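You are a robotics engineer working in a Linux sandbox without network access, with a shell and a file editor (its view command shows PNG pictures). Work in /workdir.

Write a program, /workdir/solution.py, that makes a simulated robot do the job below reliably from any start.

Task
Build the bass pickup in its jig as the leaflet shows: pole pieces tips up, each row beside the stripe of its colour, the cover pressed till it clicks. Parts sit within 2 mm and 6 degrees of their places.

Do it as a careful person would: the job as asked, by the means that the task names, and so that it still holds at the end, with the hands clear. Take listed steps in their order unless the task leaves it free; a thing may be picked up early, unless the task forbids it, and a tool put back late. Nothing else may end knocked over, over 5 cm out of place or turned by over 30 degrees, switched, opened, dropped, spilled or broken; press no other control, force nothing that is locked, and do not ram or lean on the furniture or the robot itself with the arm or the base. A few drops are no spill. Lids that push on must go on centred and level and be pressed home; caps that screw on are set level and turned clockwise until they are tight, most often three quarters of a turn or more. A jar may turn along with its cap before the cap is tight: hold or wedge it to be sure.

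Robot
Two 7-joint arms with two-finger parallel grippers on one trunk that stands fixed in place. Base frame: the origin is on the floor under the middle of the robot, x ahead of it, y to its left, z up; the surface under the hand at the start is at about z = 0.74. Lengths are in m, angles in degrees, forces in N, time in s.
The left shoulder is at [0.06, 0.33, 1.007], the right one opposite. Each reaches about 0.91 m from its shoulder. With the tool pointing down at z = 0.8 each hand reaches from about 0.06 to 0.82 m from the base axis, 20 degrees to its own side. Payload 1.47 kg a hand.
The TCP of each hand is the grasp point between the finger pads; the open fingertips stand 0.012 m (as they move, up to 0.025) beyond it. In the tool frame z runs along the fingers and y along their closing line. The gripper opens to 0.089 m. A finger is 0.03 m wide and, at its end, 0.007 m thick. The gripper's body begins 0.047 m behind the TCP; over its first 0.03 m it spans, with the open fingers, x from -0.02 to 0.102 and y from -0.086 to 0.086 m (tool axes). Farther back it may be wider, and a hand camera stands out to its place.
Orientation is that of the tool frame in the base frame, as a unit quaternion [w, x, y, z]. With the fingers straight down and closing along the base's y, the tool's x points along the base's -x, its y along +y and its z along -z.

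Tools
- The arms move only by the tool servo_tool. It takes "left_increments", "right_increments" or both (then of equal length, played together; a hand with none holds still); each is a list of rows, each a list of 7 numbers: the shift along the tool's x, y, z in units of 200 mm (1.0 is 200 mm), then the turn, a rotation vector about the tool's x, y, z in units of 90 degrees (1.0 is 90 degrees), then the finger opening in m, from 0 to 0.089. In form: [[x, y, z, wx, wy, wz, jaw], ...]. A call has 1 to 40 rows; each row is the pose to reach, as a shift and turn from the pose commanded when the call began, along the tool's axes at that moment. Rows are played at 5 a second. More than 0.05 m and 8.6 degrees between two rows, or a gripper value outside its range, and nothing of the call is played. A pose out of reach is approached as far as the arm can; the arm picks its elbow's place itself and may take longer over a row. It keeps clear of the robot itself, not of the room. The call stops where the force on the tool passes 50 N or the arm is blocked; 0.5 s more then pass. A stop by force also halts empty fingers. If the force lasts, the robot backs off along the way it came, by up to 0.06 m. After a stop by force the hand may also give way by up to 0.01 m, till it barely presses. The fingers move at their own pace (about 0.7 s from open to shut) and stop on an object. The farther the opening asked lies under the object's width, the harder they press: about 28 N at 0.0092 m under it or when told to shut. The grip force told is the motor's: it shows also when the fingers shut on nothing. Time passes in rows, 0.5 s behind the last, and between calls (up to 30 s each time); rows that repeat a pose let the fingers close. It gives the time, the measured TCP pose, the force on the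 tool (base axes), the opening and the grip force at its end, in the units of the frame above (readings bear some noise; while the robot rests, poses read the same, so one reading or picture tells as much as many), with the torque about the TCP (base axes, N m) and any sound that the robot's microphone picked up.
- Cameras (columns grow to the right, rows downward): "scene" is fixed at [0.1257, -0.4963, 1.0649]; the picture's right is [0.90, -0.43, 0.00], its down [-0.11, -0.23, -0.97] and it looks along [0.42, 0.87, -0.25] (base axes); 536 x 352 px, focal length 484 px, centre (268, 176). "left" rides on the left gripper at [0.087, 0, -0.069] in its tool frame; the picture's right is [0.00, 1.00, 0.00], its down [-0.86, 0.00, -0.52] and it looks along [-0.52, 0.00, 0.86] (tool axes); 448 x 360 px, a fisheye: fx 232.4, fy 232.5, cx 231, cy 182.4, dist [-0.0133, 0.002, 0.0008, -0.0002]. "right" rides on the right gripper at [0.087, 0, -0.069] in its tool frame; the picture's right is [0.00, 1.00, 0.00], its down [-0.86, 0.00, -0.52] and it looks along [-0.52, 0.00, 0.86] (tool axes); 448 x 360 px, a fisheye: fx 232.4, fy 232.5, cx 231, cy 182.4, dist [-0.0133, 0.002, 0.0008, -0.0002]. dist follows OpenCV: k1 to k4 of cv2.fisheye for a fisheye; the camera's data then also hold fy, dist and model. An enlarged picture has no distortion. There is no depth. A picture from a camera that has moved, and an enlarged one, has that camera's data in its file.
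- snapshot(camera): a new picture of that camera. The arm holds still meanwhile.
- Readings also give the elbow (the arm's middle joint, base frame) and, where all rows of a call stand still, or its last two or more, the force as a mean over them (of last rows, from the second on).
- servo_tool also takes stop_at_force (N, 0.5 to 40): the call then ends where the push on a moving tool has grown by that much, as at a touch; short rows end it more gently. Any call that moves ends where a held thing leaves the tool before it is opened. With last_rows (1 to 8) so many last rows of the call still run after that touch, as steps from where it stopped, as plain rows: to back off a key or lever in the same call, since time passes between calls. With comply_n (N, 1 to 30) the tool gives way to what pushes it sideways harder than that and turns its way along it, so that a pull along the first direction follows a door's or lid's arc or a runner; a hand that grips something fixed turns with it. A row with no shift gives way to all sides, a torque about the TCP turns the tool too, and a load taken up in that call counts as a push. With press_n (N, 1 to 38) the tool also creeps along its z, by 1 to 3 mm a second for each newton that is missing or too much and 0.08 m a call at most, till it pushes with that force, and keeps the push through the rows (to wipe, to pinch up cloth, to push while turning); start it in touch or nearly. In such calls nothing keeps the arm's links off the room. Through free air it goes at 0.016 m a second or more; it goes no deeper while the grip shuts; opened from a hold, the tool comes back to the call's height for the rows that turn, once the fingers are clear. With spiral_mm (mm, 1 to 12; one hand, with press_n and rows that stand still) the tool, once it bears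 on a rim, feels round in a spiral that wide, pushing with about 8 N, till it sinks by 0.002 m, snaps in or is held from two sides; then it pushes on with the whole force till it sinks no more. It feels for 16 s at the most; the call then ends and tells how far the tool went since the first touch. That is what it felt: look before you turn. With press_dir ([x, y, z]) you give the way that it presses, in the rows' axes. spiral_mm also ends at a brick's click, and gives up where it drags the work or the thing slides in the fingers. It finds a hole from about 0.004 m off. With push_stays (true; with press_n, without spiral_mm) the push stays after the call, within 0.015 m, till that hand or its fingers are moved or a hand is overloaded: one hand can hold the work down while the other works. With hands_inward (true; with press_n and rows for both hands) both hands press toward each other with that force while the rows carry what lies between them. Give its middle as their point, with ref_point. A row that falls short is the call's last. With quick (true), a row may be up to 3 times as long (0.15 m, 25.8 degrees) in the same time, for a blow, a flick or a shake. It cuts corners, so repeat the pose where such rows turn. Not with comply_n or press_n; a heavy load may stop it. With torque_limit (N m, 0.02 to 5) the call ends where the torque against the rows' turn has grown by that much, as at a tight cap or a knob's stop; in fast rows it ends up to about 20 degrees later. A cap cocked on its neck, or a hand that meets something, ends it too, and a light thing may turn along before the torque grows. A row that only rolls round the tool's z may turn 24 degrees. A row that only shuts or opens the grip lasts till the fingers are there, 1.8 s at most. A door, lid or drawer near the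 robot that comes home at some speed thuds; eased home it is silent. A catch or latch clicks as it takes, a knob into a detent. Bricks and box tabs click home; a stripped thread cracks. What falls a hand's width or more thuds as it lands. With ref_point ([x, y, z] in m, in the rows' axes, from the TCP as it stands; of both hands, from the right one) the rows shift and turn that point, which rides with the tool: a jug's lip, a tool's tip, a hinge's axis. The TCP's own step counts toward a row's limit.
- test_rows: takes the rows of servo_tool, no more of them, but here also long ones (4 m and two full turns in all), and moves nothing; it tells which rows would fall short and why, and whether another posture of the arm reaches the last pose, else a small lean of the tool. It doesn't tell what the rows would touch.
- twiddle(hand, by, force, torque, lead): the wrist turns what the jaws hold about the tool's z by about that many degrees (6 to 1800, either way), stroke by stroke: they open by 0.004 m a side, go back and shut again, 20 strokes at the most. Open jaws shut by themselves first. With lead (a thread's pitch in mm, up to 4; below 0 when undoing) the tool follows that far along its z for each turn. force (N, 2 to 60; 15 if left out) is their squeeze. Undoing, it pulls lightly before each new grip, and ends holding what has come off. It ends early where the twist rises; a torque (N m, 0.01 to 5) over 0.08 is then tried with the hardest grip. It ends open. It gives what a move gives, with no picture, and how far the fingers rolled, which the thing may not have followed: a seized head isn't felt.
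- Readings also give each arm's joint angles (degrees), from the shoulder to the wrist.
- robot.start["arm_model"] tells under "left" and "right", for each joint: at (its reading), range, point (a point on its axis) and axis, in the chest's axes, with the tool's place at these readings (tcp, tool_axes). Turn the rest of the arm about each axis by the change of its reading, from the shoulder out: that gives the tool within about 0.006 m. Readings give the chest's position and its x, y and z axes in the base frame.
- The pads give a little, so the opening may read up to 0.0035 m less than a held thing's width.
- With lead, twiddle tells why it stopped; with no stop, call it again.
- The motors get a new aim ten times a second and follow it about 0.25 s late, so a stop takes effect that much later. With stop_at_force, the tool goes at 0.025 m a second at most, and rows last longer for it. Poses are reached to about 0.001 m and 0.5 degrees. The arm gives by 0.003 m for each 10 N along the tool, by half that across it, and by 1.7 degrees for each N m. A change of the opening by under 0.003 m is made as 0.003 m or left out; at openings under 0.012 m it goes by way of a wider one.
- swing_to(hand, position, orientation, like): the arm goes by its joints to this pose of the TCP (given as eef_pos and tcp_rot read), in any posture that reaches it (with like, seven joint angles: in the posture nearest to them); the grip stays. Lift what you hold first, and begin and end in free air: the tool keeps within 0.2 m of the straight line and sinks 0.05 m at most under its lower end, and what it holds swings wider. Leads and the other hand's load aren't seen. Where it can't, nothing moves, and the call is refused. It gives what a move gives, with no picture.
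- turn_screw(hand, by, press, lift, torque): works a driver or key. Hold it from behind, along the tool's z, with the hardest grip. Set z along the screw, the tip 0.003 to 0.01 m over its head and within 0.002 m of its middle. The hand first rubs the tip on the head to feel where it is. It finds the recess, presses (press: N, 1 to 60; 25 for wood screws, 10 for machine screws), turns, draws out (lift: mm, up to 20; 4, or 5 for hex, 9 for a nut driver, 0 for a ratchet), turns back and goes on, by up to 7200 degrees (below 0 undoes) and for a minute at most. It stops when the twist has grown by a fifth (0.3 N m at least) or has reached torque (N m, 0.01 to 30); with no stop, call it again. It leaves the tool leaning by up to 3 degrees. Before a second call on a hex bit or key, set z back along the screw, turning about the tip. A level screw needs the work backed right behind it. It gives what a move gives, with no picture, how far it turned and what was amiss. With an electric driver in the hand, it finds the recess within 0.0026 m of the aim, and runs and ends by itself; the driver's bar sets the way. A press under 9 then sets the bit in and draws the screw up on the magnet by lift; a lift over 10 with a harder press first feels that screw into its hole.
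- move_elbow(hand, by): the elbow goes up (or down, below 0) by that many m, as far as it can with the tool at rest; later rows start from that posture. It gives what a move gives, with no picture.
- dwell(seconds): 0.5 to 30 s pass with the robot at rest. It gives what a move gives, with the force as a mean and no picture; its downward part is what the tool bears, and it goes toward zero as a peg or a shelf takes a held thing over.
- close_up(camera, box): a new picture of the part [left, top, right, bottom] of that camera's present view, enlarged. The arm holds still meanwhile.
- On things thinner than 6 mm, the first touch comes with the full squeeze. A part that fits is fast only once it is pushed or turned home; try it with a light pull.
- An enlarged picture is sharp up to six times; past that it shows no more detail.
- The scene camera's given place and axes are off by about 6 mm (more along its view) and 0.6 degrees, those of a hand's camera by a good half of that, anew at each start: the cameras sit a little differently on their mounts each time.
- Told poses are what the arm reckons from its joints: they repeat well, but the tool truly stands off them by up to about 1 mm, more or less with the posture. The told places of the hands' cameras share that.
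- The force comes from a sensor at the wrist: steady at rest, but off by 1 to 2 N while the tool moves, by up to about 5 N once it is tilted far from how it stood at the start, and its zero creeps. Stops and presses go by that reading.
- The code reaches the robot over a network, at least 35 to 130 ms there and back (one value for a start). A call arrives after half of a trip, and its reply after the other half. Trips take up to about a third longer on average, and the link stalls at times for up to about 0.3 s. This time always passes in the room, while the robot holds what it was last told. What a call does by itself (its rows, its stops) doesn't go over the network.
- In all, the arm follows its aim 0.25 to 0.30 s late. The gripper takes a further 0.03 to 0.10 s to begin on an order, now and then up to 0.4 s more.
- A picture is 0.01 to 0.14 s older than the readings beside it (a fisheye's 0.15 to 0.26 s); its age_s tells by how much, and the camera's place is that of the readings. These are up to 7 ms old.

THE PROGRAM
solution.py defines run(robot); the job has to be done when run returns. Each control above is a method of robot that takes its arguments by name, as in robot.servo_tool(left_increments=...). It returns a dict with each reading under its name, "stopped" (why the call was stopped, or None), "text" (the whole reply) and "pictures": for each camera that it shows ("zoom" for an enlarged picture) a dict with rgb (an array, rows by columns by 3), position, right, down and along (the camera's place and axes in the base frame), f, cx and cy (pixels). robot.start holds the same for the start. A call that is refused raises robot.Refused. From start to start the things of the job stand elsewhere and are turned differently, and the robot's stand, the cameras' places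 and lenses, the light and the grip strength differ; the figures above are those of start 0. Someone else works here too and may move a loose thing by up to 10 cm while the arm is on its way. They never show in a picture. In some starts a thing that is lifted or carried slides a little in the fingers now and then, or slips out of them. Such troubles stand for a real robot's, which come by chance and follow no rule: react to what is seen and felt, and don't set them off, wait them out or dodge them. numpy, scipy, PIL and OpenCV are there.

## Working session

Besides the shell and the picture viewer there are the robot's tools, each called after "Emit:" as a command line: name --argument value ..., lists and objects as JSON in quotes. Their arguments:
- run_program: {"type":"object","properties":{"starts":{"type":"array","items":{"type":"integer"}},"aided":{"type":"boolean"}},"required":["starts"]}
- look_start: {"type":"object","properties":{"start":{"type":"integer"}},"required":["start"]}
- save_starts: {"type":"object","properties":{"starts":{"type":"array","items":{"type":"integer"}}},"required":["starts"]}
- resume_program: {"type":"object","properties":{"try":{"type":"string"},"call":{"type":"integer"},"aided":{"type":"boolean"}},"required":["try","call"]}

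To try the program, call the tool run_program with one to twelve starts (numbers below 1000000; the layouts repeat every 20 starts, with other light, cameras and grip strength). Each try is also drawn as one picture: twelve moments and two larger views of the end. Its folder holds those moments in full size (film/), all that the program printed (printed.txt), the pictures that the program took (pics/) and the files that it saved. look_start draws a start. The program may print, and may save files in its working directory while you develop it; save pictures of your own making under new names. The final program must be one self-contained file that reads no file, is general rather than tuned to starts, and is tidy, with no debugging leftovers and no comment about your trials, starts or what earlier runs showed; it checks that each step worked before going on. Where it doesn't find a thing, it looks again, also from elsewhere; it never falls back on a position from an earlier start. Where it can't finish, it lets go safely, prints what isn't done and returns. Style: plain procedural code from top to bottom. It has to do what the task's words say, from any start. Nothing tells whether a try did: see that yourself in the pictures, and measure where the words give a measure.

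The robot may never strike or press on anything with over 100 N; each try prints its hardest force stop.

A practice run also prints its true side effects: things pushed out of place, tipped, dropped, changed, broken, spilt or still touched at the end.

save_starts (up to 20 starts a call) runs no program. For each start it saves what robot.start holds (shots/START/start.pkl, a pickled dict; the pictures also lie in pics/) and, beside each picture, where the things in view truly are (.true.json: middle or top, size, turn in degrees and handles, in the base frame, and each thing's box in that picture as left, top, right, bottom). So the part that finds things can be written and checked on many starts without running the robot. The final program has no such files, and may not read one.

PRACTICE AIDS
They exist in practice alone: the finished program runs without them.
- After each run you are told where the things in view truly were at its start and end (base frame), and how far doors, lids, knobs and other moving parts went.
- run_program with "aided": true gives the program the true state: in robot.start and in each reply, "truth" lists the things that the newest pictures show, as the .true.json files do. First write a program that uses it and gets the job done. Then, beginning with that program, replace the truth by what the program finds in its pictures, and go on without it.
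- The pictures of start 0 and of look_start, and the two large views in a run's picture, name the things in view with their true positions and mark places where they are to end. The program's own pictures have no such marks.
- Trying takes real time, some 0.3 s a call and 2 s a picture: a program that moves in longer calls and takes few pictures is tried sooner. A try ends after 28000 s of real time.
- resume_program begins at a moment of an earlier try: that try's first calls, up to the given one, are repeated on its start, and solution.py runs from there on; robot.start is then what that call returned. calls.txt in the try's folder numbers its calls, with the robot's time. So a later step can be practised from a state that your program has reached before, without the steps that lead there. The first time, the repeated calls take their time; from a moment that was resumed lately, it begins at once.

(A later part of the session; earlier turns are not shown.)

```bash
cd /workdir && cat build.sh && wc -l src/*.py && cat src/p1.py
```

```text
#!/bin/bash
# build.sh [final]
cd /workdir
if [ "$1" = final ]; then cat src/p1.py src/p2.py src/p3.py | grep -v '^ *dbg(' > solution.py
else (cat src/p1.py src/p2.py src/p3.py $1; cat src/dbg.py) > solution.py; fi
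python -c "import ast;ast.parse(open('solution.py').read())"
    3 src/d.py
   10 src/d2.py
  103 src/dbg.py
  789 src/p1.py
  336 src/p2.py
  453 src/p3.py
   11 src/t1.py
   20 src/t10.py
   24 src/t11.py
   29 src/t2.py
   24 src/t3.py
   14 src/t4.py
   18 src/t5.py
   10 src/t6.py
    7 src/t7.py
   19 src/t8.py
   12 src/t9.py
    1 src/v.py
 1883 total
"""Build the bass pickup in its jig: base plate, two coils, red poles, blue poles, cover.

Lengths are in metres and angles in degrees. A stance of a hand is
(x, y, z, yaw, pitch, lean); a frame is a 4 x 4 matrix; a part's frame lies in
the middle of its top face, with x along its length.
"""
from itertools import product

import cv2
import numpy as np
from scipy.ndimage import gaussian_filter1d, map_coordinates
from scipy.optimize import least_squares
from scipy.spatial import KDTree
from scipy.spatial.transform import Rotation

# Sizes of the parts: length, width, height.
SIZE = {
    "plate": (0.094, 0.052, 0.003),
    "coil": (0.088, 0.0226, 0.014),
    "red": (0.0095, 0.0095, 0.0175),
    "blue": (0.0095, 0.0095, 0.0175),
    "cover": (0.093, 0.0515, 0.016),
}
POLES = ("red", "blue")
STEPS = ("base plate", "first coil", "second coil", *(f"{c} pole {n}" for c in POLES for n in range(1, 5)), "cover")
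HOLES, PINS = (-0.0285, -0.0095, 0.0095, 0.0285), (-0.019, 0.019)  # along a coil
ROW = {"red": -0.0118, "blue": 0.0118}  # across the jig
CAP, BEVEL = 0.005, 0.0007  # the coloured end of a pole, and the bevel of its edges
PIN = 0.008  # the height of the base plate's pins
FLANGE = 0.0013  # the dark top of a coil
BOARD = 0.0124  # the jig's stripes above the table
BED = 0.007  # the jig's bed above its stripes
CORK = (0.07, 0.03, 0.012)  # the block that the base plate waits on
SOCKET = 0.0055  # the floor of the magnet block's holes above the table
# How far the fingertips reach under a part's top, the best first.
GRIP = {"plate": (0.006, 0.004, 0.002), "coil": (0.0045,), "cover": (0.009,), **dict.fromkeys(POLES, (0.007, 0.0028))}
# Heights of a part over its seat: where it comes to rest if it misses, under which it is in, and under which it sits.
LIP = {"plate": 0.002, "coil": 0.008, "cover": 0.014, **dict.fromkeys(POLES, 0.014)}
ENGAGED = {"plate": 0.0015, "coil": 0.006, "cover": 0.003, **dict.fromkeys(POLES, 0.009)}
SEATED = {"plate": 0.0006, "coil": 0.0015, "cover": 0.0015, **dict.fromkeys(POLES, 0.0015)}
JIG = [  # its pieces as boxes: the middle of the top, the size, the material
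    ((0, 0, -0.0004), (0.156, 0.1, 0.012), "wood"), ((0, 0, BED), (0.094, 0.035, BED), "steel"),
    *(((0, y, 0), (0.11, 0.01, 0.001), colour) for colour, y in (("red", -0.042), ("blue", 0.042))),
    *(((x, 0, BED + 0.002), (0.006, 0.04, 0.009), "steel") for x in (-0.051, 0.051)),
    *(((x, y, BED + 0.002), (0.012, 0.005, 0.009), "steel") for x in (-0.036, 0.036) for y in (-0.0295, 0.0295)),
    *(((x, y, 0.001), (0.007, 0.007, 0.002), "steel") for x in (-0.069, 0.069) for y in (-0.039, 0.039)),
]
LEAFLET = (0.27, 22.0)  # its height, and how far it leans back
PEDALS = 0.08  # the height of the pedals that stand beside the work

SIDE = {"left": 1, "right": -1}  # the left hand does the work: the jig is on its side, and beyond it is a wall
REST = {"left": (0.36, -0.05, 0.22), "right": (0.3, -0.03, 0.32)}  # from the table under the shoulder
LEFT, UP = np.eye(3)[1:]
MAP_LOW, MAP_SHAPE, CELL = np.array([0.1, -0.5]), (430, 630), 0.002
TABLE_BLUE = np.array([80.0, 96.0, 117.0])
FLANK = {"plate": "plate", "coil": "winding", "cover": "cover", **dict.fromkeys(POLES, "steel")}  # the sides' material
ALIKE = {"cover": "steel", "winding": "coil"}  # materials that can't be told apart
TINT = {"red": np.array([1.0, -1.0, 0.0]), "blue": np.array([-0.5, -0.5, 1.0])}

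state = {}


class Failed(Exception):
    """A step could not be done."""


class Dropped(Exception):
    """The part is not between the fingers any more."""


# ---------------------------------------------------------------- geometry

def frame(position=(0, 0, 0), yaw=0.0, pitch=0.0, lean=0.0):
    f = np.eye(4)
    f[:3, 3], f[:3, :3] = position, Rotation.from_euler("ZXY", [yaw, lean, pitch], degrees=True).as_matrix()
    return f


def nudge(step):
    """The frame of a shift (m) and a turn (rotation vector, rad)."""
    f = np.eye(4)
    f[:3, 3], f[:3, :3] = step[:3], cv2.Rodrigues(np.array(step[3:6], float))[0]
    return f


def apply(f, points):
    return np.asarray(points) @ f[:3, :3].T + f[:3, 3]


def between(a, b):
    """Frame b as seen from frame a."""
    return np.linalg.inv(a) @ b


def heading(f):
    return float(np.degrees(np.arctan2(f[1, 0], f[0, 0])))


def wrap(angle, period=360.0):
    return (angle + period / 2) % period - period / 2


def slope_of(direction):
    return float(np.degrees(np.arctan2(direction[2], np.hypot(*direction[:2]))))


def is_level(f):
    return f[2, 2] > 0.998


def stance_at(position=(0, 0, 0), yaw=0.0, pitch=0.0, lean=0.0):
    return np.array([*position, yaw, pitch, lean], float)


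def stance_of(f, near_yaw):
    yaw, lean, pitch = Rotation.from_matrix(f[:3, :3]).as_euler("ZXY", degrees=True)
    return stance_at(f[:3, 3], near_yaw + wrap(yaw - near_yaw), wrap(pitch - 180), lean * (abs(lean) > 3))


def tool_frame(stance):
    return frame(stance[:3], stance[3], 180 + stance[4], stance[5])


def raised(stance, by):
    return stance + stance_at(by * UP)


def at_height(stance, z):
    return raised(stance, z - stance[2])


def fingertip(opening):
    """How far the fingertips stand beyond the TCP: the fingers swing on links."""
    return np.sqrt(0.055 ** 2 - (opening / 2 - 0.00895) ** 2) - 0.03


def gripper_boxes(opening):
    """The hand as boxes (low corner, high corner) in the tool frame; the camera's box is the last."""
    pad, tip, boxes = opening / 2, fingertip(opening), []
    for half, outer, back, front in ((0.016, pad + 0.0073, -0.03, tip), (0.009, pad + 0.015, -0.03, tip - 0.007),
                                     (0.015, pad + 0.024, -0.08, tip - 0.036),
                                     (0.015, 0.058 + 0.35 * opening, -0.09, -0.04)):
        boxes += [((-half, pad, back), (half, outer, front)), ((-half, -outer, back), (half, -pad, front))]
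    return np.array(boxes + [((-0.027, -0.052, -0.12), (0.027, 0.052, -0.046)),
                             ((-0.046, -0.054, -0.3), (0.046, 0.054, -0.12)),
                             ((-0.056, -0.025, -0.125), (-0.027, 0.025, -0.084)),
                             ((0.06, -0.016, -0.13), (0.113, 0.016, -0.066))])


def grid(half_length, half_width, spacing):
    """Points that fill a rectangle."""
    u, v = np.meshgrid(*(np.linspace(-h, h, int(2 * h / spacing) + 2) for h in (half_length, half_width)))
    return np.stack([u.ravel(), v.ravel(), np.zeros(u.size)], axis=1)


def middle_of(kind, f):
    return apply(f, [0, 0, -SIZE[kind][2] / 2])


def corners(kind):
    length, width, height = SIZE[kind]
    return np.array(list(product((-length / 2, length / 2), (-width / 2, width / 2), (-height, 0))))


# ------------------------------------------------------------------ motion

def reading(name):
    return state["reply"][f"{state['hand']}_{name}"]


def tool():
    """The measured frame of the TCP."""
    w, x, y, z = reading("tcp_rot")
    f = frame(reading("eef_pos"))
    f[:3, :3] = Rotation.from_quat([x, y, z, w]).as_matrix()
    return f


def bearing(point):
    d = np.asarray(point[:2]) - state["shoulder"][:2]
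    return float(np.degrees(np.arctan2(d[1], d[0])))


def wrist_roll(stance):
    """How far the hand is turned against the arm; the two arms mirror each other."""
    return SIDE[state["hand"]] * (stance[3] - bearing(stance))


def yaw_of_roll(point, roll):
    return bearing(point) + SIDE[state["hand"]] * roll


def wrist_yaw(point, yaw):
    """That winding of a yaw which lies in the wrist's range at the point."""
    middle = yaw_of_roll(point, 195)
    return middle + wrap(yaw - middle)


def in_reach(stance):
    """Whether the wrist's middle is near enough to the shoulder, and its roll clear of the stop."""
    axis = tool_frame(stance)[:3, 2]
    d = stance[:3] - 0.247 * axis - state["shoulder"]
    span = np.hypot(d @ axis, np.linalg.norm(d - (d @ axis) * axis) - 0.076)
    return 0.17 < span < 0.625 and 30 < wrist_roll(stance) < 360


def arm_at(angles):
    """The tool's frame at these joint angles, the elbow's lean inward, and the arm's gap to the wall or the table."""
    arm, f, joints, axes = state["arm"], state["chest"], [], []
    for point, axis, turn in zip(arm["point"], arm["axis"], np.radians(angles - arm["at"])):
        step = nudge([0, 0, 0, *axis * turn])
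        step[:3, 3] = point - step[:3, :3] @ point
        f = f @ step
        joints.append(apply(f, point))
        axes.append(f[:3, :3] @ axis)
    elbow, wrist = (joints[k] + 0.06 * axes[k] for k in (3, 5))
    gap = min(state["wall"] - max(elbow[1] + 0.085, wrist[1] + 0.055), joints[5][2] - state["table"] - 0.11)
    return f @ state["flange"], SIDE[state["hand"]] * slope_of(axes[3]), gap


def posture(stance):
    """Joint angles for the stance, leaning away from the wall as far as needed; None if there are none."""
    goal, turn = tool_frame(stance), SIDE[state["hand"]] * bearing(stance)
    low, high = state["arm"]["range"].T + [[8], [-8]]

    def errors(angles):
        f, lean, gap = arm_at(angles)
        return np.array([*(f - goal)[:3].ravel() * 10, *0.01 * (angles - np.clip(angles, low, high)),
                         0.0002 * (lean - 15), 0.002 * max(lean - 45, 0), max(0.03 - gap, 0)])

    guess = np.array([70 - turn, 25, -70, 120, 10, 50, wrist_roll(stance) - 190])
    angles = least_squares(errors, guess, method="lm", x_scale=10, max_nfev=400).x
    f, _, gap = arm_at(angles)
    within = abs(angles - np.clip(angles, low, high)).max() < 2
    return angles if within and abs(f - goal).max() < 0.002 and gap > 0.008 else None


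def use(hand):
    """From now on the motions are this hand's."""
    arm = {name: np.array(value) for name, value in state["robot"].start["arm_model"][hand].items()}
    state.update(hand=hand, arm=arm, flange=frame(arm["tcp"]), shoulder=apply(state["chest"], arm["point"][0]))
    state["flange"][:3, :3] = arm["tool_axes"].T
    state.update(command=tool(), stance=stance_of(tool(), yaw_of_roll(tool()[:3, 3], 195)), samples=np.ones(3),
                 jaw=min(reading("opening"), 0.089))


def set_up(robot):
    state.clear()
    state.update(robot=robot, reply=robot.start, chest=frame(robot.start["chest position"]), table=0.74,
                 held=None, pad_middle=0.0, clicked=False, swaying=False, correction=np.eye(4),
                 things=[], built=[], leads=[], tried=[], cork=[], leaflet=None, tall=np.zeros((0, 3)),
                 lens=robot.start["pictures"]["left"],
                 map={name: np.zeros(MAP_SHAPE, bool) for name in ("table", "wood", "white", "beyond")})
    state["chest"][:3, :3] = np.array(robot.start["chest axes"]).T
    use("left")
    state["wall"] = state["shoulder"][1] + 0.16  # till it is seen, it is taken to be close by
    state["mount"] = between(tool(), told_camera(state["lens"]))


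def check_grip():
    if state["held"] and reading("opening") < state["jaw"] + 0.0045:
        dbg('LOST', state['held'][0], reading('opening'), tool()[:3, 3])
        state["held"] = None
        state["leads"].append(tool()[:3, 3])
        raise Dropped("the part has slipped out")


def play(stances, **options):
    """One servo call through the stances. Returns whether it was stopped.

    Each move settles a little off at random, so the commanded pose is tracked
    as a running mean instead of being read from the last reply.
    """
    start, goal = state["command"], tool_frame(stances[-1])
    rows = []
    for stance in stances:
        step = between(start, tool_frame(stance))
        turn = Rotation.from_matrix(step[:3, :3]).as_rotvec(degrees=True)
        shares = [1] if rows else np.linspace(0, 1, int(np.linalg.norm(turn) / 8) + 2)[1:]
        rows += [[float(v) for v in (*share * step[:3, 3] / 0.2, *share * turn / 90, state["jaw"])] for share in shares]
    reply = state["reply"] = state["robot"].servo_tool(**{f"{state['hand']}_increments": rows}, **options)
    now, state["stance"] = tool(), np.array(stances[-1], float)
    state["clicked"] |= any(word in str(reply.get("heard")) for word in ("snap", "click"))
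    state["swaying"] = False
    state["wall"] -= 0.008 * ("blocked" in str(reply["stopped"]))
    if options and reply["stopped"]:
        goal[2, 3] = state["stance"][2] = now[2, 3]
        state["samples"][2] = 1
    miss = now[:3, 3] - goal[:3, 3]
    twist = Rotation.from_matrix(now[:3, :3] @ goal[:3, :3].T).as_rotvec()
    if np.linalg.norm(miss) > 0.003 or np.linalg.norm(twist) > 0.03:
        goal = now
        state.update(stance=stance_of(now, stances[-1][3]), samples=np.ones(3))
    elif not options and np.linalg.norm(goal[:3, 3] - start[:3, 3]) > 0.003:
        state["samples"] = np.minimum(state["samples"] + 1, 8)
        goal[:3, 3] += miss / state["samples"]
        goal[:3, :3] = Rotation.from_rotvec(twist / state["samples"][0]).as_matrix() @ goal[:3, :3]
    state["command"] = goal
    check_grip()
    return bool(reply["stopped"])


def move(*stops, pace=0.035, settle=2, **options):
    """Go through the stops in straight lines. Returns whether the hand arrived."""
    stances, last = [], state["stance"]
    for stop in stops:
        d = np.asarray(stop, float) - last
        count = int(np.ceil(max(np.linalg.norm(d[:3]) / pace, np.linalg.norm(d[3:]) / 7.5, 1e-6)))
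        stances += [last + d * k / count for k in range(1, count + 1)]
        last = stances[-1]
    while stances:
        batch, stances = stances[:18], stances[18:]
        if play(batch + batch[-1:] * (0 if stances else settle), **options):
            return False
    return bool(np.linalg.norm(tool()[:3, 3] - last[:3]) < 0.003)


def set_jaw(opening):
    opening = float(np.clip(opening, 0, 0.089))
    if abs(opening - state["jaw"]) > 0.001:
        state["jaw"] = opening
        play([state["stance"]] * 2)


def feel_down(z, force=4.0):
    """Sink to height z. Returns whether something was touched on the way."""
    return not move(at_height(state["stance"], z), pace=0.004, settle=1, stop_at_force=force)


def extent(f, opening, direction):
    """How far the hand at the frame, with what it holds, reaches in the direction."""
    reach = (gripper_boxes(opening) * (direction @ f[:3, :3])).max(axis=1).sum(axis=1).max() + direction @ f[:3, 3]
    if state["held"]:
        kind, grip = state["held"]
        reach = max(reach, (apply(f @ grip, corners(kind)) @ direction).max())
    return reach


def clearance(f, opening, points):
< truncated lines 366-548 >
...ce)
        seen &= entry(apply(to_face, view["camera"][:3, 3]), apply(to_face, points), -half, half) > 1
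    if view["held"] and behind_held:
        kind, grip = view["held"]
        to_part = np.linalg.inv(grip)
        half = np.array(SIZE[kind]) * (0.5, 0.5, 1) + margin
        seen &= entry(apply(to_part, eye), apply(to_part, local), -half, half * (1, 1, 0) + margin) > 1
    return seen


def plan_view(view, low, high, z, cell):
    """The picture laid out on the level z: points, colours and what is in sight; index [x, y]."""
    x, y = np.meshgrid(np.arange(low[0], high[0], cell), np.arange(low[1], high[1], cell), indexing="ij")
    points = np.stack([x, y, np.full_like(x, z)], axis=-1)
    pixels = project(view, points.reshape(-1, 3)).reshape(*x.shape, 2).astype(np.float32)
    rgb = cv2.remap(cv2.GaussianBlur(view["rgb"], (0, 0), 0.7), pixels[..., 0], pixels[..., 1], cv2.INTER_LINEAR)
    coarse = points[1::3, 1::3]
    seen = in_sight(view, coarse.reshape(-1, 3), 0.004).reshape(coarse.shape[:2]).astype(np.uint8)
    seen = cv2.erode(cv2.resize(seen, x.shape[::-1], interpolation=cv2.INTER_NEAREST), np.ones((3, 3)))
    return points, rgb, seen > 0


def colours(rgb):
    """Masks of the materials, by hue and lightness as against the table."""
    r, g, b = np.moveaxis(np.log((np.maximum(rgb, 0) + 4) / (TABLE_BLUE + 4)), -1, 0)
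    warm, cool = r - g, b - g
    red = (warm > 0.7) & (cool > -0.42) & (r > 0.1)
    copper = (warm > np.maximum(0.6, 0.3 - 0.4 * cool)) & ~red
    brass = (cool < -np.interp(warm, (0.26, 0.33, 0.36, 1.36), (0.45, 0.66, 0.66, 1.46))) & (warm > 0.1) & (g > -0.45)
    wood = (warm > 0.31) & (cool < -0.35) & ~brass & ~red
    grey = (warm > 0.02) & (warm < 0.31) & (cool > -0.45) & (cool < -0.04)
    dark = (g < 0.18) & (warm - cool > 0.17) & (r < 0.5) & ~red & ~brass & ~(wood & (warm < 0.5) & (g > -0.6))
    return {
        "table": (abs(warm) < 0.11) & (abs(cool) < 0.1) & (g > -0.8) & (g < 0.5),
        "wood": wood & ~copper & (g > -0.1),
        "white": grey & (g > 0.4),
        "steel": (warm > 0.08) & (warm < 0.45) & (cool > -0.35) & (warm - cool > 0.15) & (g > 0.1),
        "red": red,
        "blue": (cool > 0.05) & (cool - warm > np.interp(g, (-0.2, 0.2, 0.6), (0.35, 0.17, 0.08))),
        "plate": brass & ~copper,
        "cover": grey & (g > 0.1),
        "coil": dark,
        "winding": dark | copper,
    }


def blobs(mask, points, cell):
    """The patches of a mask, each as its mask, middle, length, width and heading."""
    count, labels, stats, _ = cv2.connectedComponentsWithStats(mask.astype(np.uint8))
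    for label in range(1, count):
        if stats[label, cv2.CC_STAT_AREA] * cell ** 2 < 2e-5:
            continue
        patch = labels == label
        middle, (length, width), angle = cv2.minAreaRect((points[patch][:, :2] * 1000).astype(np.float32))
        if length < width:
            length, width, angle = width, length, angle + 90
        yield patch, np.array(middle) / 1000, length / 1000 + cell, width / 1000 + cell, angle


# ------------------------------------------------------------ edge fitting

def ring(half_length, half_width, radius, spacing, middle=(0, 0), top=0.0, skirt=0.0, inward=False):
    """Rows of point, normal and skirt along a rounded rectangle.

    Where the side faces the camera, the edge that shows lies lower by the skirt.
    """
    a, b, rows = half_length - radius, half_width - radius, []
    for quarter, (sx, sy) in enumerate(((1, 1), (-1, 1), (-1, -1), (1, -1))):
        count = int(np.ceil(radius * np.pi / 2 / spacing))
        for angle in (quarter + (np.arange(count) + 0.5) / max(count, 1)) * np.pi / 2:
            c, s = np.cos(angle), np.sin(angle)
            rows.append((sx * a + radius * c, sy * b + radius * s, c, s))
    for side in (-1, 1):
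        rows += [(u, side * half_width, 0, side) for u in np.linspace(-a, a, int(2 * a / spacing) + 2)[1:-1]]
        rows += [(side * half_length, v, side, 0) for v in np.linspace(-b, b, int(2 * b / spacing) + 2)[1:-1]]
    sign = -1 if inward else 1
    return np.array([(u + middle[0], v + middle[1], top, sign * c, sign * s, 0, skirt) for u, v, c, s in rows])


def hole(u, v, radius, skirt):
    return ring(radius, radius, radius, 0.0014, (u, v), skirt=skirt, inward=True)


def outlines(kind, is_held=False):
    """The edges of a part in its frame, with the tint (if any) that marks their inner side."""
    if kind == "jig":
        return [(ring(0.055, 0.005, 0, 0.002, (0, side * 0.042)), TINT[colour])
                for colour, side in (("red", -1), ("blue", 1))]
    if kind == "hole":
        return [(ring(0.0052, 0.0052, 0.0052, 0.0005, skirt=FLANGE, inward=True), None)]
    a, b, height = SIZE[kind][0] / 2, SIZE[kind][1] / 2, SIZE[kind][2]
    if kind in POLES and is_held:
        rims = [ring(a, a, a, 0.0005, top=-depth) for depth in (CAP, height - BEVEL)]
        return [(rims[0][rims[0][:, 3] < -0.5], TINT[kind]), (rims[1][rims[1][:, 3] < -0.5], None),
                (ring(a - BEVEL, a - BEVEL, a - BEVEL, 0.0005), None)]
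    if kind in POLES:
        return [(ring(a, a, a, 0.0005, top=-BEVEL, skirt=CAP - BEVEL), TINT[kind])]
    if kind == "plate":
        return [(ring(a, b, 0.0045, 0.0015, top=-0.0003, skirt=height - 0.0006), np.array([0.0, 1.0, -1.0]))]
    if kind == "coil":
        rings = [ring(a, b, b, 0.002, skirt=FLANGE)] + [hole(u, 0, 0.0052, FLANGE) for u in HOLES]
        return [(np.vstack(rings + [hole(u, 0, 0.0024, FLANGE) for u in PINS]), None)]
    rings = [ring(a, b, 0.0045, 0.003, top=-0.0003, skirt=height - 0.0003)]
    return [(np.vstack(rings + [hole(u, v, 0.0054, 0) for u in HOLES for v in ROW.values()]), None)]


def edge_points(view, rows, f, is_held):
    """The visible ones of the edge rows: part-frame points, pixels, pixel normals, pixels a metre."""
    local, normals = rows[:, :3].copy(), rows[:, 3:6] @ f[:3, :3].T
    facing = ((view["camera"][:3, 3] - apply(f, local)) * normals).sum(1) > 0
    local[:, 2] -= rows[:, 6] * facing
    points = apply(f, local)
    pixels = project(view, points)
    tangent = project(view, points + 1e-4 * np.cross(normals, f[:3, 2])) - pixels
    across = tangent[:, ::-1] * (1, -1) / np.linalg.norm(tangent, axis=1, keepdims=True)
    scale = ((project(view, points + 1e-4 * normals) - pixels) * across).sum(1) / 1e-4
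    across *= np.sign(scale)[:, None]
    seen = in_sight(view, points, 0.0003 if is_held else 0.0015, not is_held)
    if is_held:  # beyond the fingers the edges are seen too flatly
        seen &= (points - view["tool"][:3, 3]) @ view["tool"][:3, 0] > -0.016
    return local[seen], pixels[seen], across[seen], abs(scale[seen])


def find_edges(view, kind, f, span, is_held=False):
    """Look up to span to both sides of each model edge for the edge in the picture."""
    found, sought = [], 0
    for rows, tint in outlines(kind, is_held):
        local, pixels, across, scale = edge_points(view, rows, f, is_held)
        if len(local) == 0:
            continue
        sought += len(local)
        half = max(span * np.median(scale), 1.5)
        steps = np.arange(-half - 3, half + 3, 0.33)
        along = across[:, ::-1] * (1, -1)
        profile = 0
        for shift in (-1.5, 0, 1.5):
            at = pixels[:, None] + steps[None, :, None] * across[:, None] + shift * along[:, None]
            profile += np.stack([map_coordinates(view["rgb"][..., k], [at[..., 1], at[..., 0]], order=1,
                                                 mode="nearest") for k in range(3)], axis=-1) / 3
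        slope = gaussian_filter1d(profile, 3, axis=1, order=1, mode="nearest") / 0.33
        strength = np.linalg.norm(slope, axis=-1) if tint is None else -slope @ tint
        peak = (strength[:, 1:-1] >= strength[:, :-2]) & (strength[:, 1:-1] > strength[:, 2:])
        merit = strength[:, 1:-1] * peak * (abs(steps[1:-1]) <= half) * (1 - 0.5 * (steps[1:-1] / half) ** 2)
        best, index = merit.argmax(1) + 1, np.arange(len(local))
        before, at_peak, after = (strength[index, best + k] for k in (-1, 0, 1))
        offset = steps[best] + 0.165 * (before - after) / np.minimum(before - 2 * at_peak + after, -1e-6)
        good = merit.max(1) > 1.5
        found.append(np.hstack([local, pixels + offset[:, None] * across, across, scale[:, None]])[good])
    return (np.vstack(found) if found else np.zeros((0, 8))), sought


def misfit(view, edges, f):
    """How far the model's edges lie outside those found, in metres."""
    return ((project(view, apply(f, edges[:, :3])) - edges[:, 3:5]) * edges[:, 5:7]).sum(1) / edges[:, 7]


def coarse_fit(view, kind, f, reach, turn, axes=(0, 1, 5), is_held=False):
    """Try shifts along two of the part's axes and turns about one, and keep the strongest edges."""
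    steps = [np.linspace(-reach, reach, 17)] * 2 + [np.radians(np.linspace(-turn, turn, 9 if turn else 1))]
    steps = np.stack(np.meshgrid(*steps, indexing="ij"), axis=-1).reshape(-1, 3)
    score = np.zeros(len(steps))
    for rows, tint in outlines(kind, is_held):
        local, pixels, across, scale = edge_points(view, rows, f, is_held)
        if len(local) == 0:
            continue
        image = cv2.GaussianBlur(view["rgb"], (0, 0), max(0.8, np.median(scale) * reach / 12))
        slope_y, slope_x = np.gradient(image, axis=(0, 1))
        rates = np.stack([project(view, apply(f @ nudge(1e-4 * np.eye(6)[k]), local)) - pixels
                          for k in axes]) / 1e-4
        at = np.rint(pixels + np.tensordot(steps, rates, 1)).astype(int)
        u, v = at[..., 0].clip(0, image.shape[1] - 1), at[..., 1].clip(0, image.shape[0] - 1)
        slope = slope_x[v, u] * across[:, :1] + slope_y[v, u] * across[:, 1:]
        strength = np.linalg.norm(slope, axis=-1) if tint is None else np.maximum(-slope @ tint, 0)
        score += np.sqrt(strength).sum(1)
    return f @ nudge(steps[score.argmax()] @ np.eye(6)[list(axes)])


def fit(views, kind, f, rise=1e-5, lean=0.01, is_held=False, spans=(0.0012, 0.0006, 0.0004)):
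    """Fit a part's frame to its edges; rise and lean tell how unsure its height and level are.

    Returns the frame and the share of the visible edges that were found in place.
    """
    doubt = np.array([0.005, 0.005, rise, *np.radians([lean, lean, 0.01 if kind in (*POLES, "hole") else 5]), 0.00015])
    step, share = np.zeros(7), 0.0
    for span in spans:
        found = [find_edges(view, kind, f @ nudge(step), span, is_held) for view in views]
        if sum(len(edges) for edges, _ in found) < 15:
            return f, 0.0

        def misfits(s):
            return np.concatenate([misfit(view, edges, f @ nudge(s)) + s[6] for view, (edges, _) in zip(views, found)])

        for _ in range(5):
            errors = misfits(step)
            rates = np.stack([misfits(step + 1e-5 * unit) - errors for unit in np.eye(7)], axis=1) / 1e-5
            weights = 1 / (1 + (errors / (span / 3)) ** 2) ** 2 / 0.0003 ** 2
            step -= np.linalg.solve(rates.T @ (rates * weights[:, None]) + np.diag(doubt ** -2),
                                    rates.T @ (errors * weights) + step / doubt ** 2)
        near = np.maximum(0.0003, 0.8 / np.concatenate([edges[:, 7] for edges, _ in found]))
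        share = (abs(misfits(step)) < near).sum() / sum(sought for _, sought in found)
    return f @ nudge(step), float(share)


# ------------------------------------------------------ the jig and the cameras

def spot_jig(view):
    """A red and a blue stripe side by side: the jig's frame has the blue one at +y."""
    z, cell = state["table"] + BOARD, 0.0015
    points, rgb, seen = plan_view(view, (0.1, -0.5), (0.95, 0.8), z, cell)
    masks = colours(rgb)
    stripes = {colour: [blob[1:] for blob in blobs(masks[colour] & seen, points, cell)
                        if 0.095 < blob[2] < 0.125 and blob[3] < 0.02] for colour in POLES}
    for red, _, _, red_angle in stripes["red"]:
        for blue, _, _, blue_angle in stripes["blue"]:
            across = np.degrees(np.arctan2(*(blue - red)[::-1]))
            if abs(np.linalg.norm(blue - red) - 0.084) < 0.007 and abs(wrap(red_angle - blue_angle, 180)) < 6 \
                    and abs(wrap(across - 90 - red_angle, 180)) < 10:
                return frame([*(red + blue) / 2, z], across - 90 + wrap(red_angle - across + 90, 180))
    return None


def stance_facing(point, yaw, height, back):
    """A stance with the TCP that high over the point and that far from it, away from the camera."""
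    position = np.asarray(point) + apply(frame(yaw=yaw), [back, 0, height])
    return stance_at(position, wrist_yaw(position, yaw))


def find_jig():
    for x, y in ((0.52, 0.22), (0.6, 0.15), (0.42, 0.15), (0.6, 0.33), (0.42, 0.33), (0.52, -0.05)):
        if travel(stance_facing((x - 0.04, y, state["table"]), 90, 0.27, -0.03)):
            jig = spot_jig(look(frame([x, y, state["table"]]), 0.19, 0.17))
            if jig is not None:
                return jig
    raise Failed("the jig was not found")


def calibrate(jig):
    """Find how the camera sits on its mount, and the jig's frame, from views of the stripes."""
    state["wall"], guesses = max(state["wall"], jig[1, 3] + 0.3), []
    for yaw, height, back, aside in ((270, 0.1, 0.04, 0), (180, 0.12, 0.05, 0), (90, 0.13, 0.02, -0.07),
                                     (90, 0.13, 0.07, 0), (90, 0.11, 0, 0.04), (90, 0.06, 0.03, 0)):
        if not travel(stance_facing(jig[:3, 3] + (aside, 0, 0), yaw, height, back)):
            continue
        view = look(jig, 0.072, 0.062)
        guess, share = fit([view], "jig", coarse_fit(view, "jig", jig, 0.016, 4), rise=0.01, lean=1,
                           spans=(0.007, 0.005, 0.003, 0.0015, 0.0006))
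        if share > 0.8:
            guesses.append((view, find_edges(view, "jig", guess, 0.0006)[0], 1 if yaw == 90 else 0.25))
    if len(guesses) < 4:
        raise Failed("the jig's stripes could not be measured")

    def placed(s):
        return jig @ nudge([*s[6:9], 0, 0, s[9]])

    def misfits(s, level):
        errors = [weight * (misfit(dict(view, camera=view["told"] @ nudge(s)), edges, placed(s)) + s[10])
                  for view, edges, weight in guesses]
        felt = [] if level is None else np.full(200, placed(s)[2, 3] - level)
        return np.concatenate(errors + [s[:3] * 0.15, s[3:6] * 0.06, felt]) * 1000

    s = least_squares(misfits, np.zeros(11), x_scale=0.001, args=(None,)).x
    level = placed(s)[2, 3] + press(placed(s) @ frame([0, 0, BED]), give=0.012)
    dbg('calib z', placed(s)[2, 3] * 1000, 'felt', level * 1000)
    s = least_squares(misfits, s, x_scale=0.001, args=(level,)).x
    if np.median(abs(misfits(s, level))) > 0.4:
        raise Failed("the views of the jig do not agree")
    state.update(correction=nudge(s), jig=placed(s), table=level - BOARD)
    dbg('jig', state['jig'][:3, 3] * 1000, round(heading(state['jig']), 2), 'corr', s[:3] * 1000, np.degrees(s[3:6]), 'med', np.median(abs(misfits(s, level))).round(3), len(guesses))
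```

```bash
cd /workdir && cat src/p2.py
```

```text
# ------------------------------------------------------ what is on the table

def map_points(mask, z, stride=1):
    cells = np.argwhere(mask[::stride, ::stride]) * stride
    return np.column_stack([MAP_LOW + CELL * cells, np.full(len(cells), z)])


def map_cells(points):
    cells = np.clip(np.rint((np.asarray(points)[..., :2] - MAP_LOW) / CELL), 0, np.array(MAP_SHAPE) - 1).astype(int)
    return cells[..., 0], cells[..., 1]


def chart(view, middle, half):
    """Enter in the map where the view shows wood and white paper, and where bare table has ever been seen."""
    first, last = (np.clip(((middle[:2] + h - MAP_LOW) / CELL).astype(int), 0, MAP_SHAPE) for h in (-half, half))
    for name, height in (("table", 0), ("white", 0), ("wood", BOARD)):
        _, rgb, seen = plan_view(view, MAP_LOW + first * CELL, MAP_LOW + (last - 0.5) * CELL,
                                 state["table"] + height, CELL)
        patch = state["map"][name][first[0]:last[0], first[1]:last[1]]
        patch[seen] = colours(rgb)[name][seen] | (patch[seen] & (name == "table"))


def tidied(mask, operation, size):
    return cv2.morphologyEx(mask.astype(np.uint8), operation, np.ones((size, size))) > 0


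def chart_room():
    """The tall things, from the map: the wall at the table's left edge, the pedals on the right, the leaflet."""
    large = map_points(state["map"]["beyond"], 0, 6)
    x, y = (large - state["jig"][:3, 3])[:, :2].T
    state["tall"] = np.vstack([large[(abs(x - 0.1) < 0.15) & (abs(y + 0.42) < 0.12)] + (0, 0, state["table"] + z)
                               for z in (PEDALS / 2, PEDALS)])
    bare = tidied(state["map"]["table"], cv2.MORPH_OPEN, 5)
    edge = int(np.percentile([np.flatnonzero(row)[-1] for row in bare if row.any()], 75))
    state["wall"] = MAP_LOW[1] + CELL * (edge + 2)
    white = tidied(state["map"]["white"][:, :edge - 5], cv2.MORPH_CLOSE, 5)
    _, labels, stats, _ = cv2.connectedComponentsWithStats(white.astype(np.uint8))
    areas = stats[1:, cv2.CC_STAT_AREA] * CELL ** 2
    if len(areas) == 0 or areas.max() < 0.015:
        return
    paper = labels == areas.argmax() + 1
    front = map_points(paper & (paper.cumsum(axis=0) == 1), state["table"])
    on_line, base = np.zeros(len(front), bool), None
    for yaw in range(-35, 36):
        depth = front @ frame(yaw=yaw)[:3, 0]
        votes = abs(depth[:, None] - depth) < 0.003
        if votes.sum(1).max() > on_line.sum():
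            on_line = votes[votes.sum(1).argmax()]
            base = frame(front[on_line].mean(0), yaw)
    ends = np.sort(apply(np.linalg.inv(base), front[on_line])[:, 1])[[0, -1]]
    half = np.array([LEAFLET[0] / 2, (ends[1] - ends[0]) / 2 + 0.012, 0.004])
    face = base @ frame([-0.004, ends.mean(), 0], pitch=LEAFLET[1] - 90) @ frame([half[0], 0, 0])
    state["leaflet"] = face, half
    state["tall"] = np.vstack([state["tall"], apply(face, grid(half[0], half[1], 0.007))])


def on_jig(points, margin=0.0):
    return (abs(apply(np.linalg.inv(state["jig"]), points)[..., :2]) < np.add((0.06, 0.05), margin)).all(-1)


def in_bounds(points):
    """Which points are over the working area: not behind the leaflet, nor over a large thing or off the table."""
    before = apply(np.linalg.inv(state["leaflet"][0]), points)[..., 2] > 0 if state["leaflet"] else True
    return before & (~state["map"]["beyond"][map_cells(points)] | on_jig(points, 0.04))


def on_level(view, points, z):
    """Where the sight lines through the points meet the level z."""
    eye = view["camera"][:3, 3]
    return eye + (points - eye) * (eye[2] - z) / (eye[2] - np.asarray(points)[..., 2:])


def spot_poles(view, middle, half):
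    found, cell = [], 0.0007
    points, rgb, seen = plan_view(view, middle[:2] - half, middle[:2] + half, state["table"] + 0.016, cell)
    masks = colours(rgb)
    for kind in POLES:
        for patch, centre, length, width, _ in blobs(masks[kind] & seen & in_bounds(points), points, cell):
            cap = np.array([*centre, state["table"] + 0.016])
            if length > 0.018 or width < 0.004 or on_jig(cap) or not seen[tidied(patch, cv2.MORPH_DILATE, 5)].all():
                continue
            distance = np.linalg.norm(points[..., :2] - centre, axis=-1)
            if (masks["table"] | masks["wood"])[(distance > 0.009) & (distance < 0.02)].mean() < 0.4:
                continue
            in_block = masks["wood"][(distance > 0.009) & (distance < 0.013)].mean() > 0.6
            f = frame(on_level(view, cap, state["table"] + SIZE[kind][2] + SOCKET * in_block))
            f, share = fit([view], kind, coarse_fit(view, kind, f, 0.004, 0), spans=(0.001, 0.0006))
            found.append(dict(kind=kind, frame=f, share=share))
    return found


def spot_slabs(view, middle, half):
    found, cell = [], 0.0012
    for kind, stand in (("plate", CORK[2]), ("coil", 0), ("cover", 0)):
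        z = state["table"] + stand + SIZE[kind][2]
        points, rgb, seen = plan_view(view, middle[:2] - half, middle[:2] + half, z, cell)
        seen &= in_bounds(on_level(view, points, state["table"]))
        mask = tidied(colours(rgb)[kind] & seen, cv2.MORPH_OPEN, 3)
        for _, centre, length, width, angle in blobs(mask, points, cell):
            if not (-0.02 < length - SIZE[kind][0] < 0.02 and -0.008 < width - SIZE[kind][1] < 0.018) \
                    or on_jig([*centre, z]):
                continue
            results = []
            for top in {z, z - stand}:
                f = frame(on_level(view, (*centre, z), top), angle)
                results.append(fit([view], kind, coarse_fit(view, kind, f, 0.008, 6), rise=0.001,
                                   spans=(0.0015, 0.001, 0.0006)))
            f, share = max(results, key=lambda result: result[1])
            if share > 0.55:
                found.append(dict(kind=kind, frame=f, share=share))
    return found


def wholly_seen(view, thing, middle, half):
    points = apply(thing["frame"], corners(thing["kind"]))
    return bool((abs(points - middle)[:, :2] < half - 0.004).all() and in_sight(view, points, 0.006).all())


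def take_stock(view, middle, half):
    """Bring the list of loose parts up to date with what the view shows around the middle."""
    def same(a, b):
        gap = np.linalg.norm(a["frame"][:2, 3] - b["frame"][:2, 3])
        return a["kind"] == b["kind"] and gap < (0.012 if a["kind"] in POLES else 0.022)

    found = spot_slabs(view, middle, half) + spot_poles(view, middle, half)
    for thing in state["things"]:
        if (abs(thing["frame"][:2, 3] - middle[:2]) < half).all() and not any(same(thing, new) for new in found):
            f, share = fit([view], thing["kind"], coarse_fit(view, thing["kind"], thing["frame"], 0.004, 0))
            found += [dict(thing, frame=f, share=share)] * (share > 0.7)
    state["things"] = found + [thing for thing in state["things"] if not any(same(thing, new) for new in found)
                               and not wholly_seen(view, thing, middle, half)]
    return found


def survey(yaw=90):
    """Look over the whole table around the jig and list the loose parts."""
    x, y = state["jig"][:2, 3]
    tiles = []
    for aside in (0.27, 0.08, -0.11, -0.3):
        middle = np.array([x - 0.02, y + aside, state["table"]])
        if travel(viewpoint(middle - (0.02, max(aside - 0.17, 0), 0), yaw, 0.24, 0.01)):
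            tiles += [(look(frame(middle + (dx, 0, 0)), 0.17, 0.17), middle + (dx, 0, 0)) for dx in (-0.11, 0.11)]
    for view, middle in tiles:
        chart(view, middle, 0.2)
    state["map"]["beyond"] = tidied(~tidied(state["map"]["table"], cv2.MORPH_OPEN, 3), cv2.MORPH_OPEN, 45)
    if state["leaflet"] is None and tiles:
        chart_room()
    state["things"] = []
    for view, middle in tiles:
        state["things"] += spot_slabs(view, middle, 0.19) + spot_poles(view, middle, 0.19)
    things, state["things"] = sorted(state["things"], key=lambda thing: -thing["share"]), []
    for thing in things:
        if not any(np.linalg.norm(thing["frame"][:2, 3] - other["frame"][:2, 3]) < 0.014 for other in state["things"]):
            state["things"].append(thing)
        if thing["kind"] == "plate" and thing["frame"][2, 3] > state["table"] + CORK[2] and not state["cork"]:
            state["cork"] = [(thing["frame"] @ frame([0, 0, -SIZE["plate"][2]]), CORK, "wood")]


# --------------------------------------------------------- keeping clear

def solids(but=None):
    """All that is known to stand about, as boxes: the frame of the top, the size and the material."""
    boxes = [(state["jig"] @ frame(top), size, material) for top, size, material in JIG] + state["cork"]
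    for thing in state["things"] + state["built"]:
        kind, f = thing["kind"], thing["frame"]
        if thing is not but and kind in POLES:
            boxes += [(f, (*SIZE[kind][:2], CAP), kind),
                      (f @ frame([0, 0, -CAP]), np.array(SIZE[kind]) - (0, 0, CAP), "steel")]
        elif thing is not but:
            boxes.append((f, SIZE[kind], kind))
        if thing is not but and kind == "plate":
            boxes += [(f @ frame([u, v, PIN]), (0.004, 0.004, PIN), kind) for u, v in product(PINS, ROW.values())]
    return boxes


def obstacles(point, but=None, radius=0.17):
    """Points on what stands near the point, and on the leaflet."""
    low = [map_points(tidied(state["map"]["wood"], cv2.MORPH_OPEN, 3), state["table"] + BOARD - 0.0004)]
    for f, (length, width, height), _ in solids(but):
        for depth in (0,) if is_level(f) else (0, height / 2, height):
            low.append(apply(f, grid(length / 2, width / 2, 0.004) - (0, 0, depth)))
    low = np.vstack(low)
    return np.vstack([points[np.linalg.norm(points[:, :2] - point[:2], axis=1) < reach]
                      for points, reach in ((low, radius - 0.08), (state["tall"], radius))])


def handy_place():
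    """Where the hand in use works best, within the left one's reach."""
    return state["jig"][:2, 3] - (0.04, 0 if state["hand"] == "left" else 0.17)


def free_stance(stance, gap=0.015):
    """The stance, drawn toward the middle of the work till it is in reach and clear of the tall things."""
    stance, middle = np.array(stance, float), handy_place() - (0.06, 0.02)
    for _ in range(40):
        stance[3] = yaw_of_roll(stance, np.clip(wrist_roll(stance), 40, 350))
        if in_reach(stance) and clearance(tool_frame(stance), state["jaw"], state["tall"]) > gap \
                and posture(stance) is not None:
            break
        stance[:2] += 0.006 * (middle - stance[:2]) / max(np.linalg.norm(middle - stance[:2]), 0.006)
    return stance


def viewpoint(point, yaw, height=0.085, back=0.035):
    """A free stance to look at the point from; where it has to stand back, it is higher, to see past the fingers."""
    stance = free_stance(stance_facing(point, yaw, height, back))
    beyond = (point - stance[:3]) @ frame(yaw=stance[3])[:3, 0]
    return free_stance(raised(stance, max(beyond + 0.01, 0)))


# ------------------------------------------------- a part that lies anyhow

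def evidence(view, kind):
    """For each pixel: how much it speaks for the part's two materials, and how far off known things are."""
    rows, columns = np.indices(view["rgb"].shape[:2])[:, 1::2, 1::2].reshape(2, -1)
    rays = np.column_stack([columns - view["cx"], rows - view["cy"], np.full(len(rows), view["f"])]) / view["f"]
    eye, ends = view["camera"][:3, 3], apply(view["camera"], rays)
    depth = (eye[2] - state["table"]) / np.maximum(eye[2] - ends[:, 2], 0.1)
    known = np.full(len(rays), "table")
    for f, size, material in solids():
        to_box, half = np.linalg.inv(f), np.array(size) * (0.5, 0.5, 1)
        hit = entry(apply(to_box, eye), apply(to_box, ends), -half, half * (1, 1, 0))
        known[hit < depth], depth = ALIKE.get(material, material), np.minimum(hit, depth)

    def image(values):
        small = values.reshape(len(view["rgb"]) // 2, -1).astype(np.float32)
        return cv2.resize(small, view["rgb"].shape[1::-1], interpolation=cv2.INTER_NEAREST)

    ground = apply(view["camera"], rays * depth[:, None])
    seen = image(in_sight(view, ground) & in_bounds(ground))
    masks, spread = colours(cv2.GaussianBlur(view["rgb"], (0, 0), 0.8)), 0.001 * view["f"] / np.median(depth)
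    layers = []
    for material, weight in zip((kind, FLANK[kind]), (2, 0.8) if kind in POLES else (1, 1)):
        expected = cv2.GaussianBlur(image(known == ALIKE.get(material, material)), (0, 0), spread) > 0.1
        layer = seen * weight * np.where(masks[material], np.where(expected, 0.2, 1), -0.6)
        layers.append(cv2.GaussianBlur(layer.astype(np.float32), (0, 0), spread / 2))
    return np.array(layers + [image(depth)])


def skin(kind):
    """Points all over a part, from its middle, with their normals and areas."""
    a, b, c = np.array(SIZE[kind]) / 2
    spacing, radius = 0.0017 if kind in POLES else 0.006, b if kind == "coil" else 0.00475
    levels = np.linspace(-c + 0.0005, c - 0.0005, int(2 * c / spacing) + 1)
    rows = [[u, v, z, du, dv, 0, spacing * 2 * c / len(levels)]
            for u, v, _, du, dv, _, _ in ring(a, b, radius, spacing) for z in levels]
    for inset in np.arange(0.0005, b, spacing):
        rows += [[u, v, side * c, 0, 0, side, spacing * min(spacing, inset + spacing / 2)] for side in (-1, 1)
                 for u, v in ring(a - inset, b - inset, max(radius - inset, 0), spacing)[:, :2]]
    return np.split(np.array(rows), [3, 6], axis=1)


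def search(views, kind, place, half):
    """The frame in which the part best covers what the views show of its colours, and how well it does."""
    layers, (points, normals, areas) = [evidence(view, kind) for view in views], skin(kind)
    flank = points[:, 2] < SIZE[kind][2] / 2 - CAP if kind in POLES else normals[:, 2] == 0
    weights = areas.ravel() / (np.prod(sorted(SIZE[kind])[1:]) * len(views))
    chance = np.random.default_rng(0)

    def sample(view, layer, spots):
        u, v = np.rint(project(view, spots.reshape(-1, 3))).astype(int).T
        values = layer[:, v.clip(0, layer.shape[1] - 1), u.clip(0, layer.shape[2] - 1)].reshape(3, *spots.shape[:-1])
        return values[:2] * ((spots - view["camera"][:3, 3]) @ view["camera"][:3, 2] < values[2] + 0.002)

    def merits(middles, turns):
        spots, outward = (v @ turns.as_matrix().transpose(0, 2, 1) for v in (points, normals))
        spots += middles[:, None]
        foot = spots[..., 2].min(1) - state["table"]
        merit = -100 * abs(foot - foot.clip(0, 0.04)) - ~in_bounds(middles)
        for view, layer in zip(views, layers):
            to_eye = view["camera"][:3, 3] - middles
            distance = np.linalg.norm(to_eye, axis=1)
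            to_eye /= distance[:, None]
            facing = np.maximum(np.einsum("npk,nk->np", outward, to_eye), 0)
            bright = 2 * facing * outward[..., 2] - to_eye[:, 2:] > 0.2  # steel shows where it mirrors the ceiling
            values = sample(view, layer, spots)
            scale = (np.linalg.norm(view["camera"][:3, 3] - place) / distance) ** 2
            merit += (np.where(flank, values[1] * (bright | (kind not in POLES)), values[0]) * facing) @ weights * scale
        return merit

    cells = np.vstack([grid(half, half, half / 50) + (*place[:2], state["table"] + z)
                       for z in np.arange(0.004, 0.05, 0.003)])
    votes = in_bounds(cells) * sum(sample(view, layer, cells)[0].clip(0) ** 2 for view, layer in zip(views, layers))
    seeds = cells[chance.choice(np.argsort(-votes)[:30 if kind in POLES else 1000], 2000)]
    lean = chance.normal(0, 2 if kind in POLES else (1, 0.4, 0.4), (2000, 3))
    turns = Rotation.from_euler("z", chance.uniform(0, 2 * np.pi, (2000, 1))) * Rotation.from_rotvec(lean)
    middles = seeds - turns.apply(points[~flank].mean(0))
    for step in 0.75 ** np.arange(13):
        merit = merits(middles, turns)
        parents = np.repeat(np.argsort(-merit)[:60], 10)
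        scatter = step * (np.arange(600) % 10 > 0)[:, None] * chance.normal(size=(2, 600, 3))
        middles = middles[parents] + scatter[0] * SIZE[kind][0] ** 0.5 * 0.02
        turns = Rotation.from_rotvec(scatter[1] * 0.35) * turns[parents]
    f = frame(middles[0])
    f[:3, :3] = turns[0].as_matrix()
    return f @ frame([0, 0, SIZE[kind][2] / 2]), float(merit.max())


def refined(views, kind, f):
    """The searched frame, right side up, and fitted to the part's edges if they can be made out."""
    if kind in POLES:
        slope = slope_of(f[:3, 2])
        f = frame(middle_of(kind, f), np.degrees(np.arctan2(f[1, 2], f[0, 2])), 90 - slope * (abs(slope) > 15))
        f = f @ frame([0, 0, SIZE[kind][2] / 2])
        starts, lean, best = [frame(apply(f, [0, 0, -CAP / 2]) + (0, 0, CAP / 2))], 0.01, 0.85
    else:
        f = f @ frame([0, 0, -SIZE[kind][2]], pitch=180) if f[2, 2] < 0 else f
        starts, lean, best = [f, frame([*middle_of(kind, f)[:2], state["table"] + SIZE[kind][2]], heading(f))], 5, 0.5
    for start in starts if f[2, 2] > 0.55 else ():
        fitted = fit(views, kind, start, rise=0.004, lean=lean, spans=(0.004, 0.002, 0.001))[0]
        share = np.median([fit([view], kind, fitted, spans=(0.001, 0.0006))[1] for view in views])
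        dbg('hunt share', round(share, 2))
        f, best = (fitted, share) if share > best else (f, best)
    return frame(f[:3, 3], heading(f)) if is_level(f) else f


def hunt(kind, place):
    """Look for a part near the place from all round, first widely, then closely. Returns it, or None."""
    place, sides = np.array([*place[:2], state["table"] + 0.01]), [(90, -1), (90, 1), (270, 1), (270, -1)]
    set_jaw(0.035)
    for half, height, enough in ((0.12, 0.14, 0.12), (SIZE[kind][0] / 2 + 0.02, 0.085, 0.3)):
        views = [look(frame(place), half, half) for yaw, side in sides
                 if travel(viewpoint(place + (0.45 * side * height, 0, 0), yaw, height, 0.03))]
        for view in views:
            chart(view, place, half)
        f, merit = search(views, kind, place, half) if len(views) > 1 else (None, 0)
        dbg('hunt', kind, len(views), f is not None and described(kind, f), 'merit', round(merit, 2))
        if merit < enough:
            return None
        place, sides = middle_of(kind, f), sides[::-1]
    f = refined(views, kind, f)
    dbg('hunt fit', described(kind, f))
    state["things"].append(dict(kind=kind, frame=f))
    return state["things"][-1]
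```

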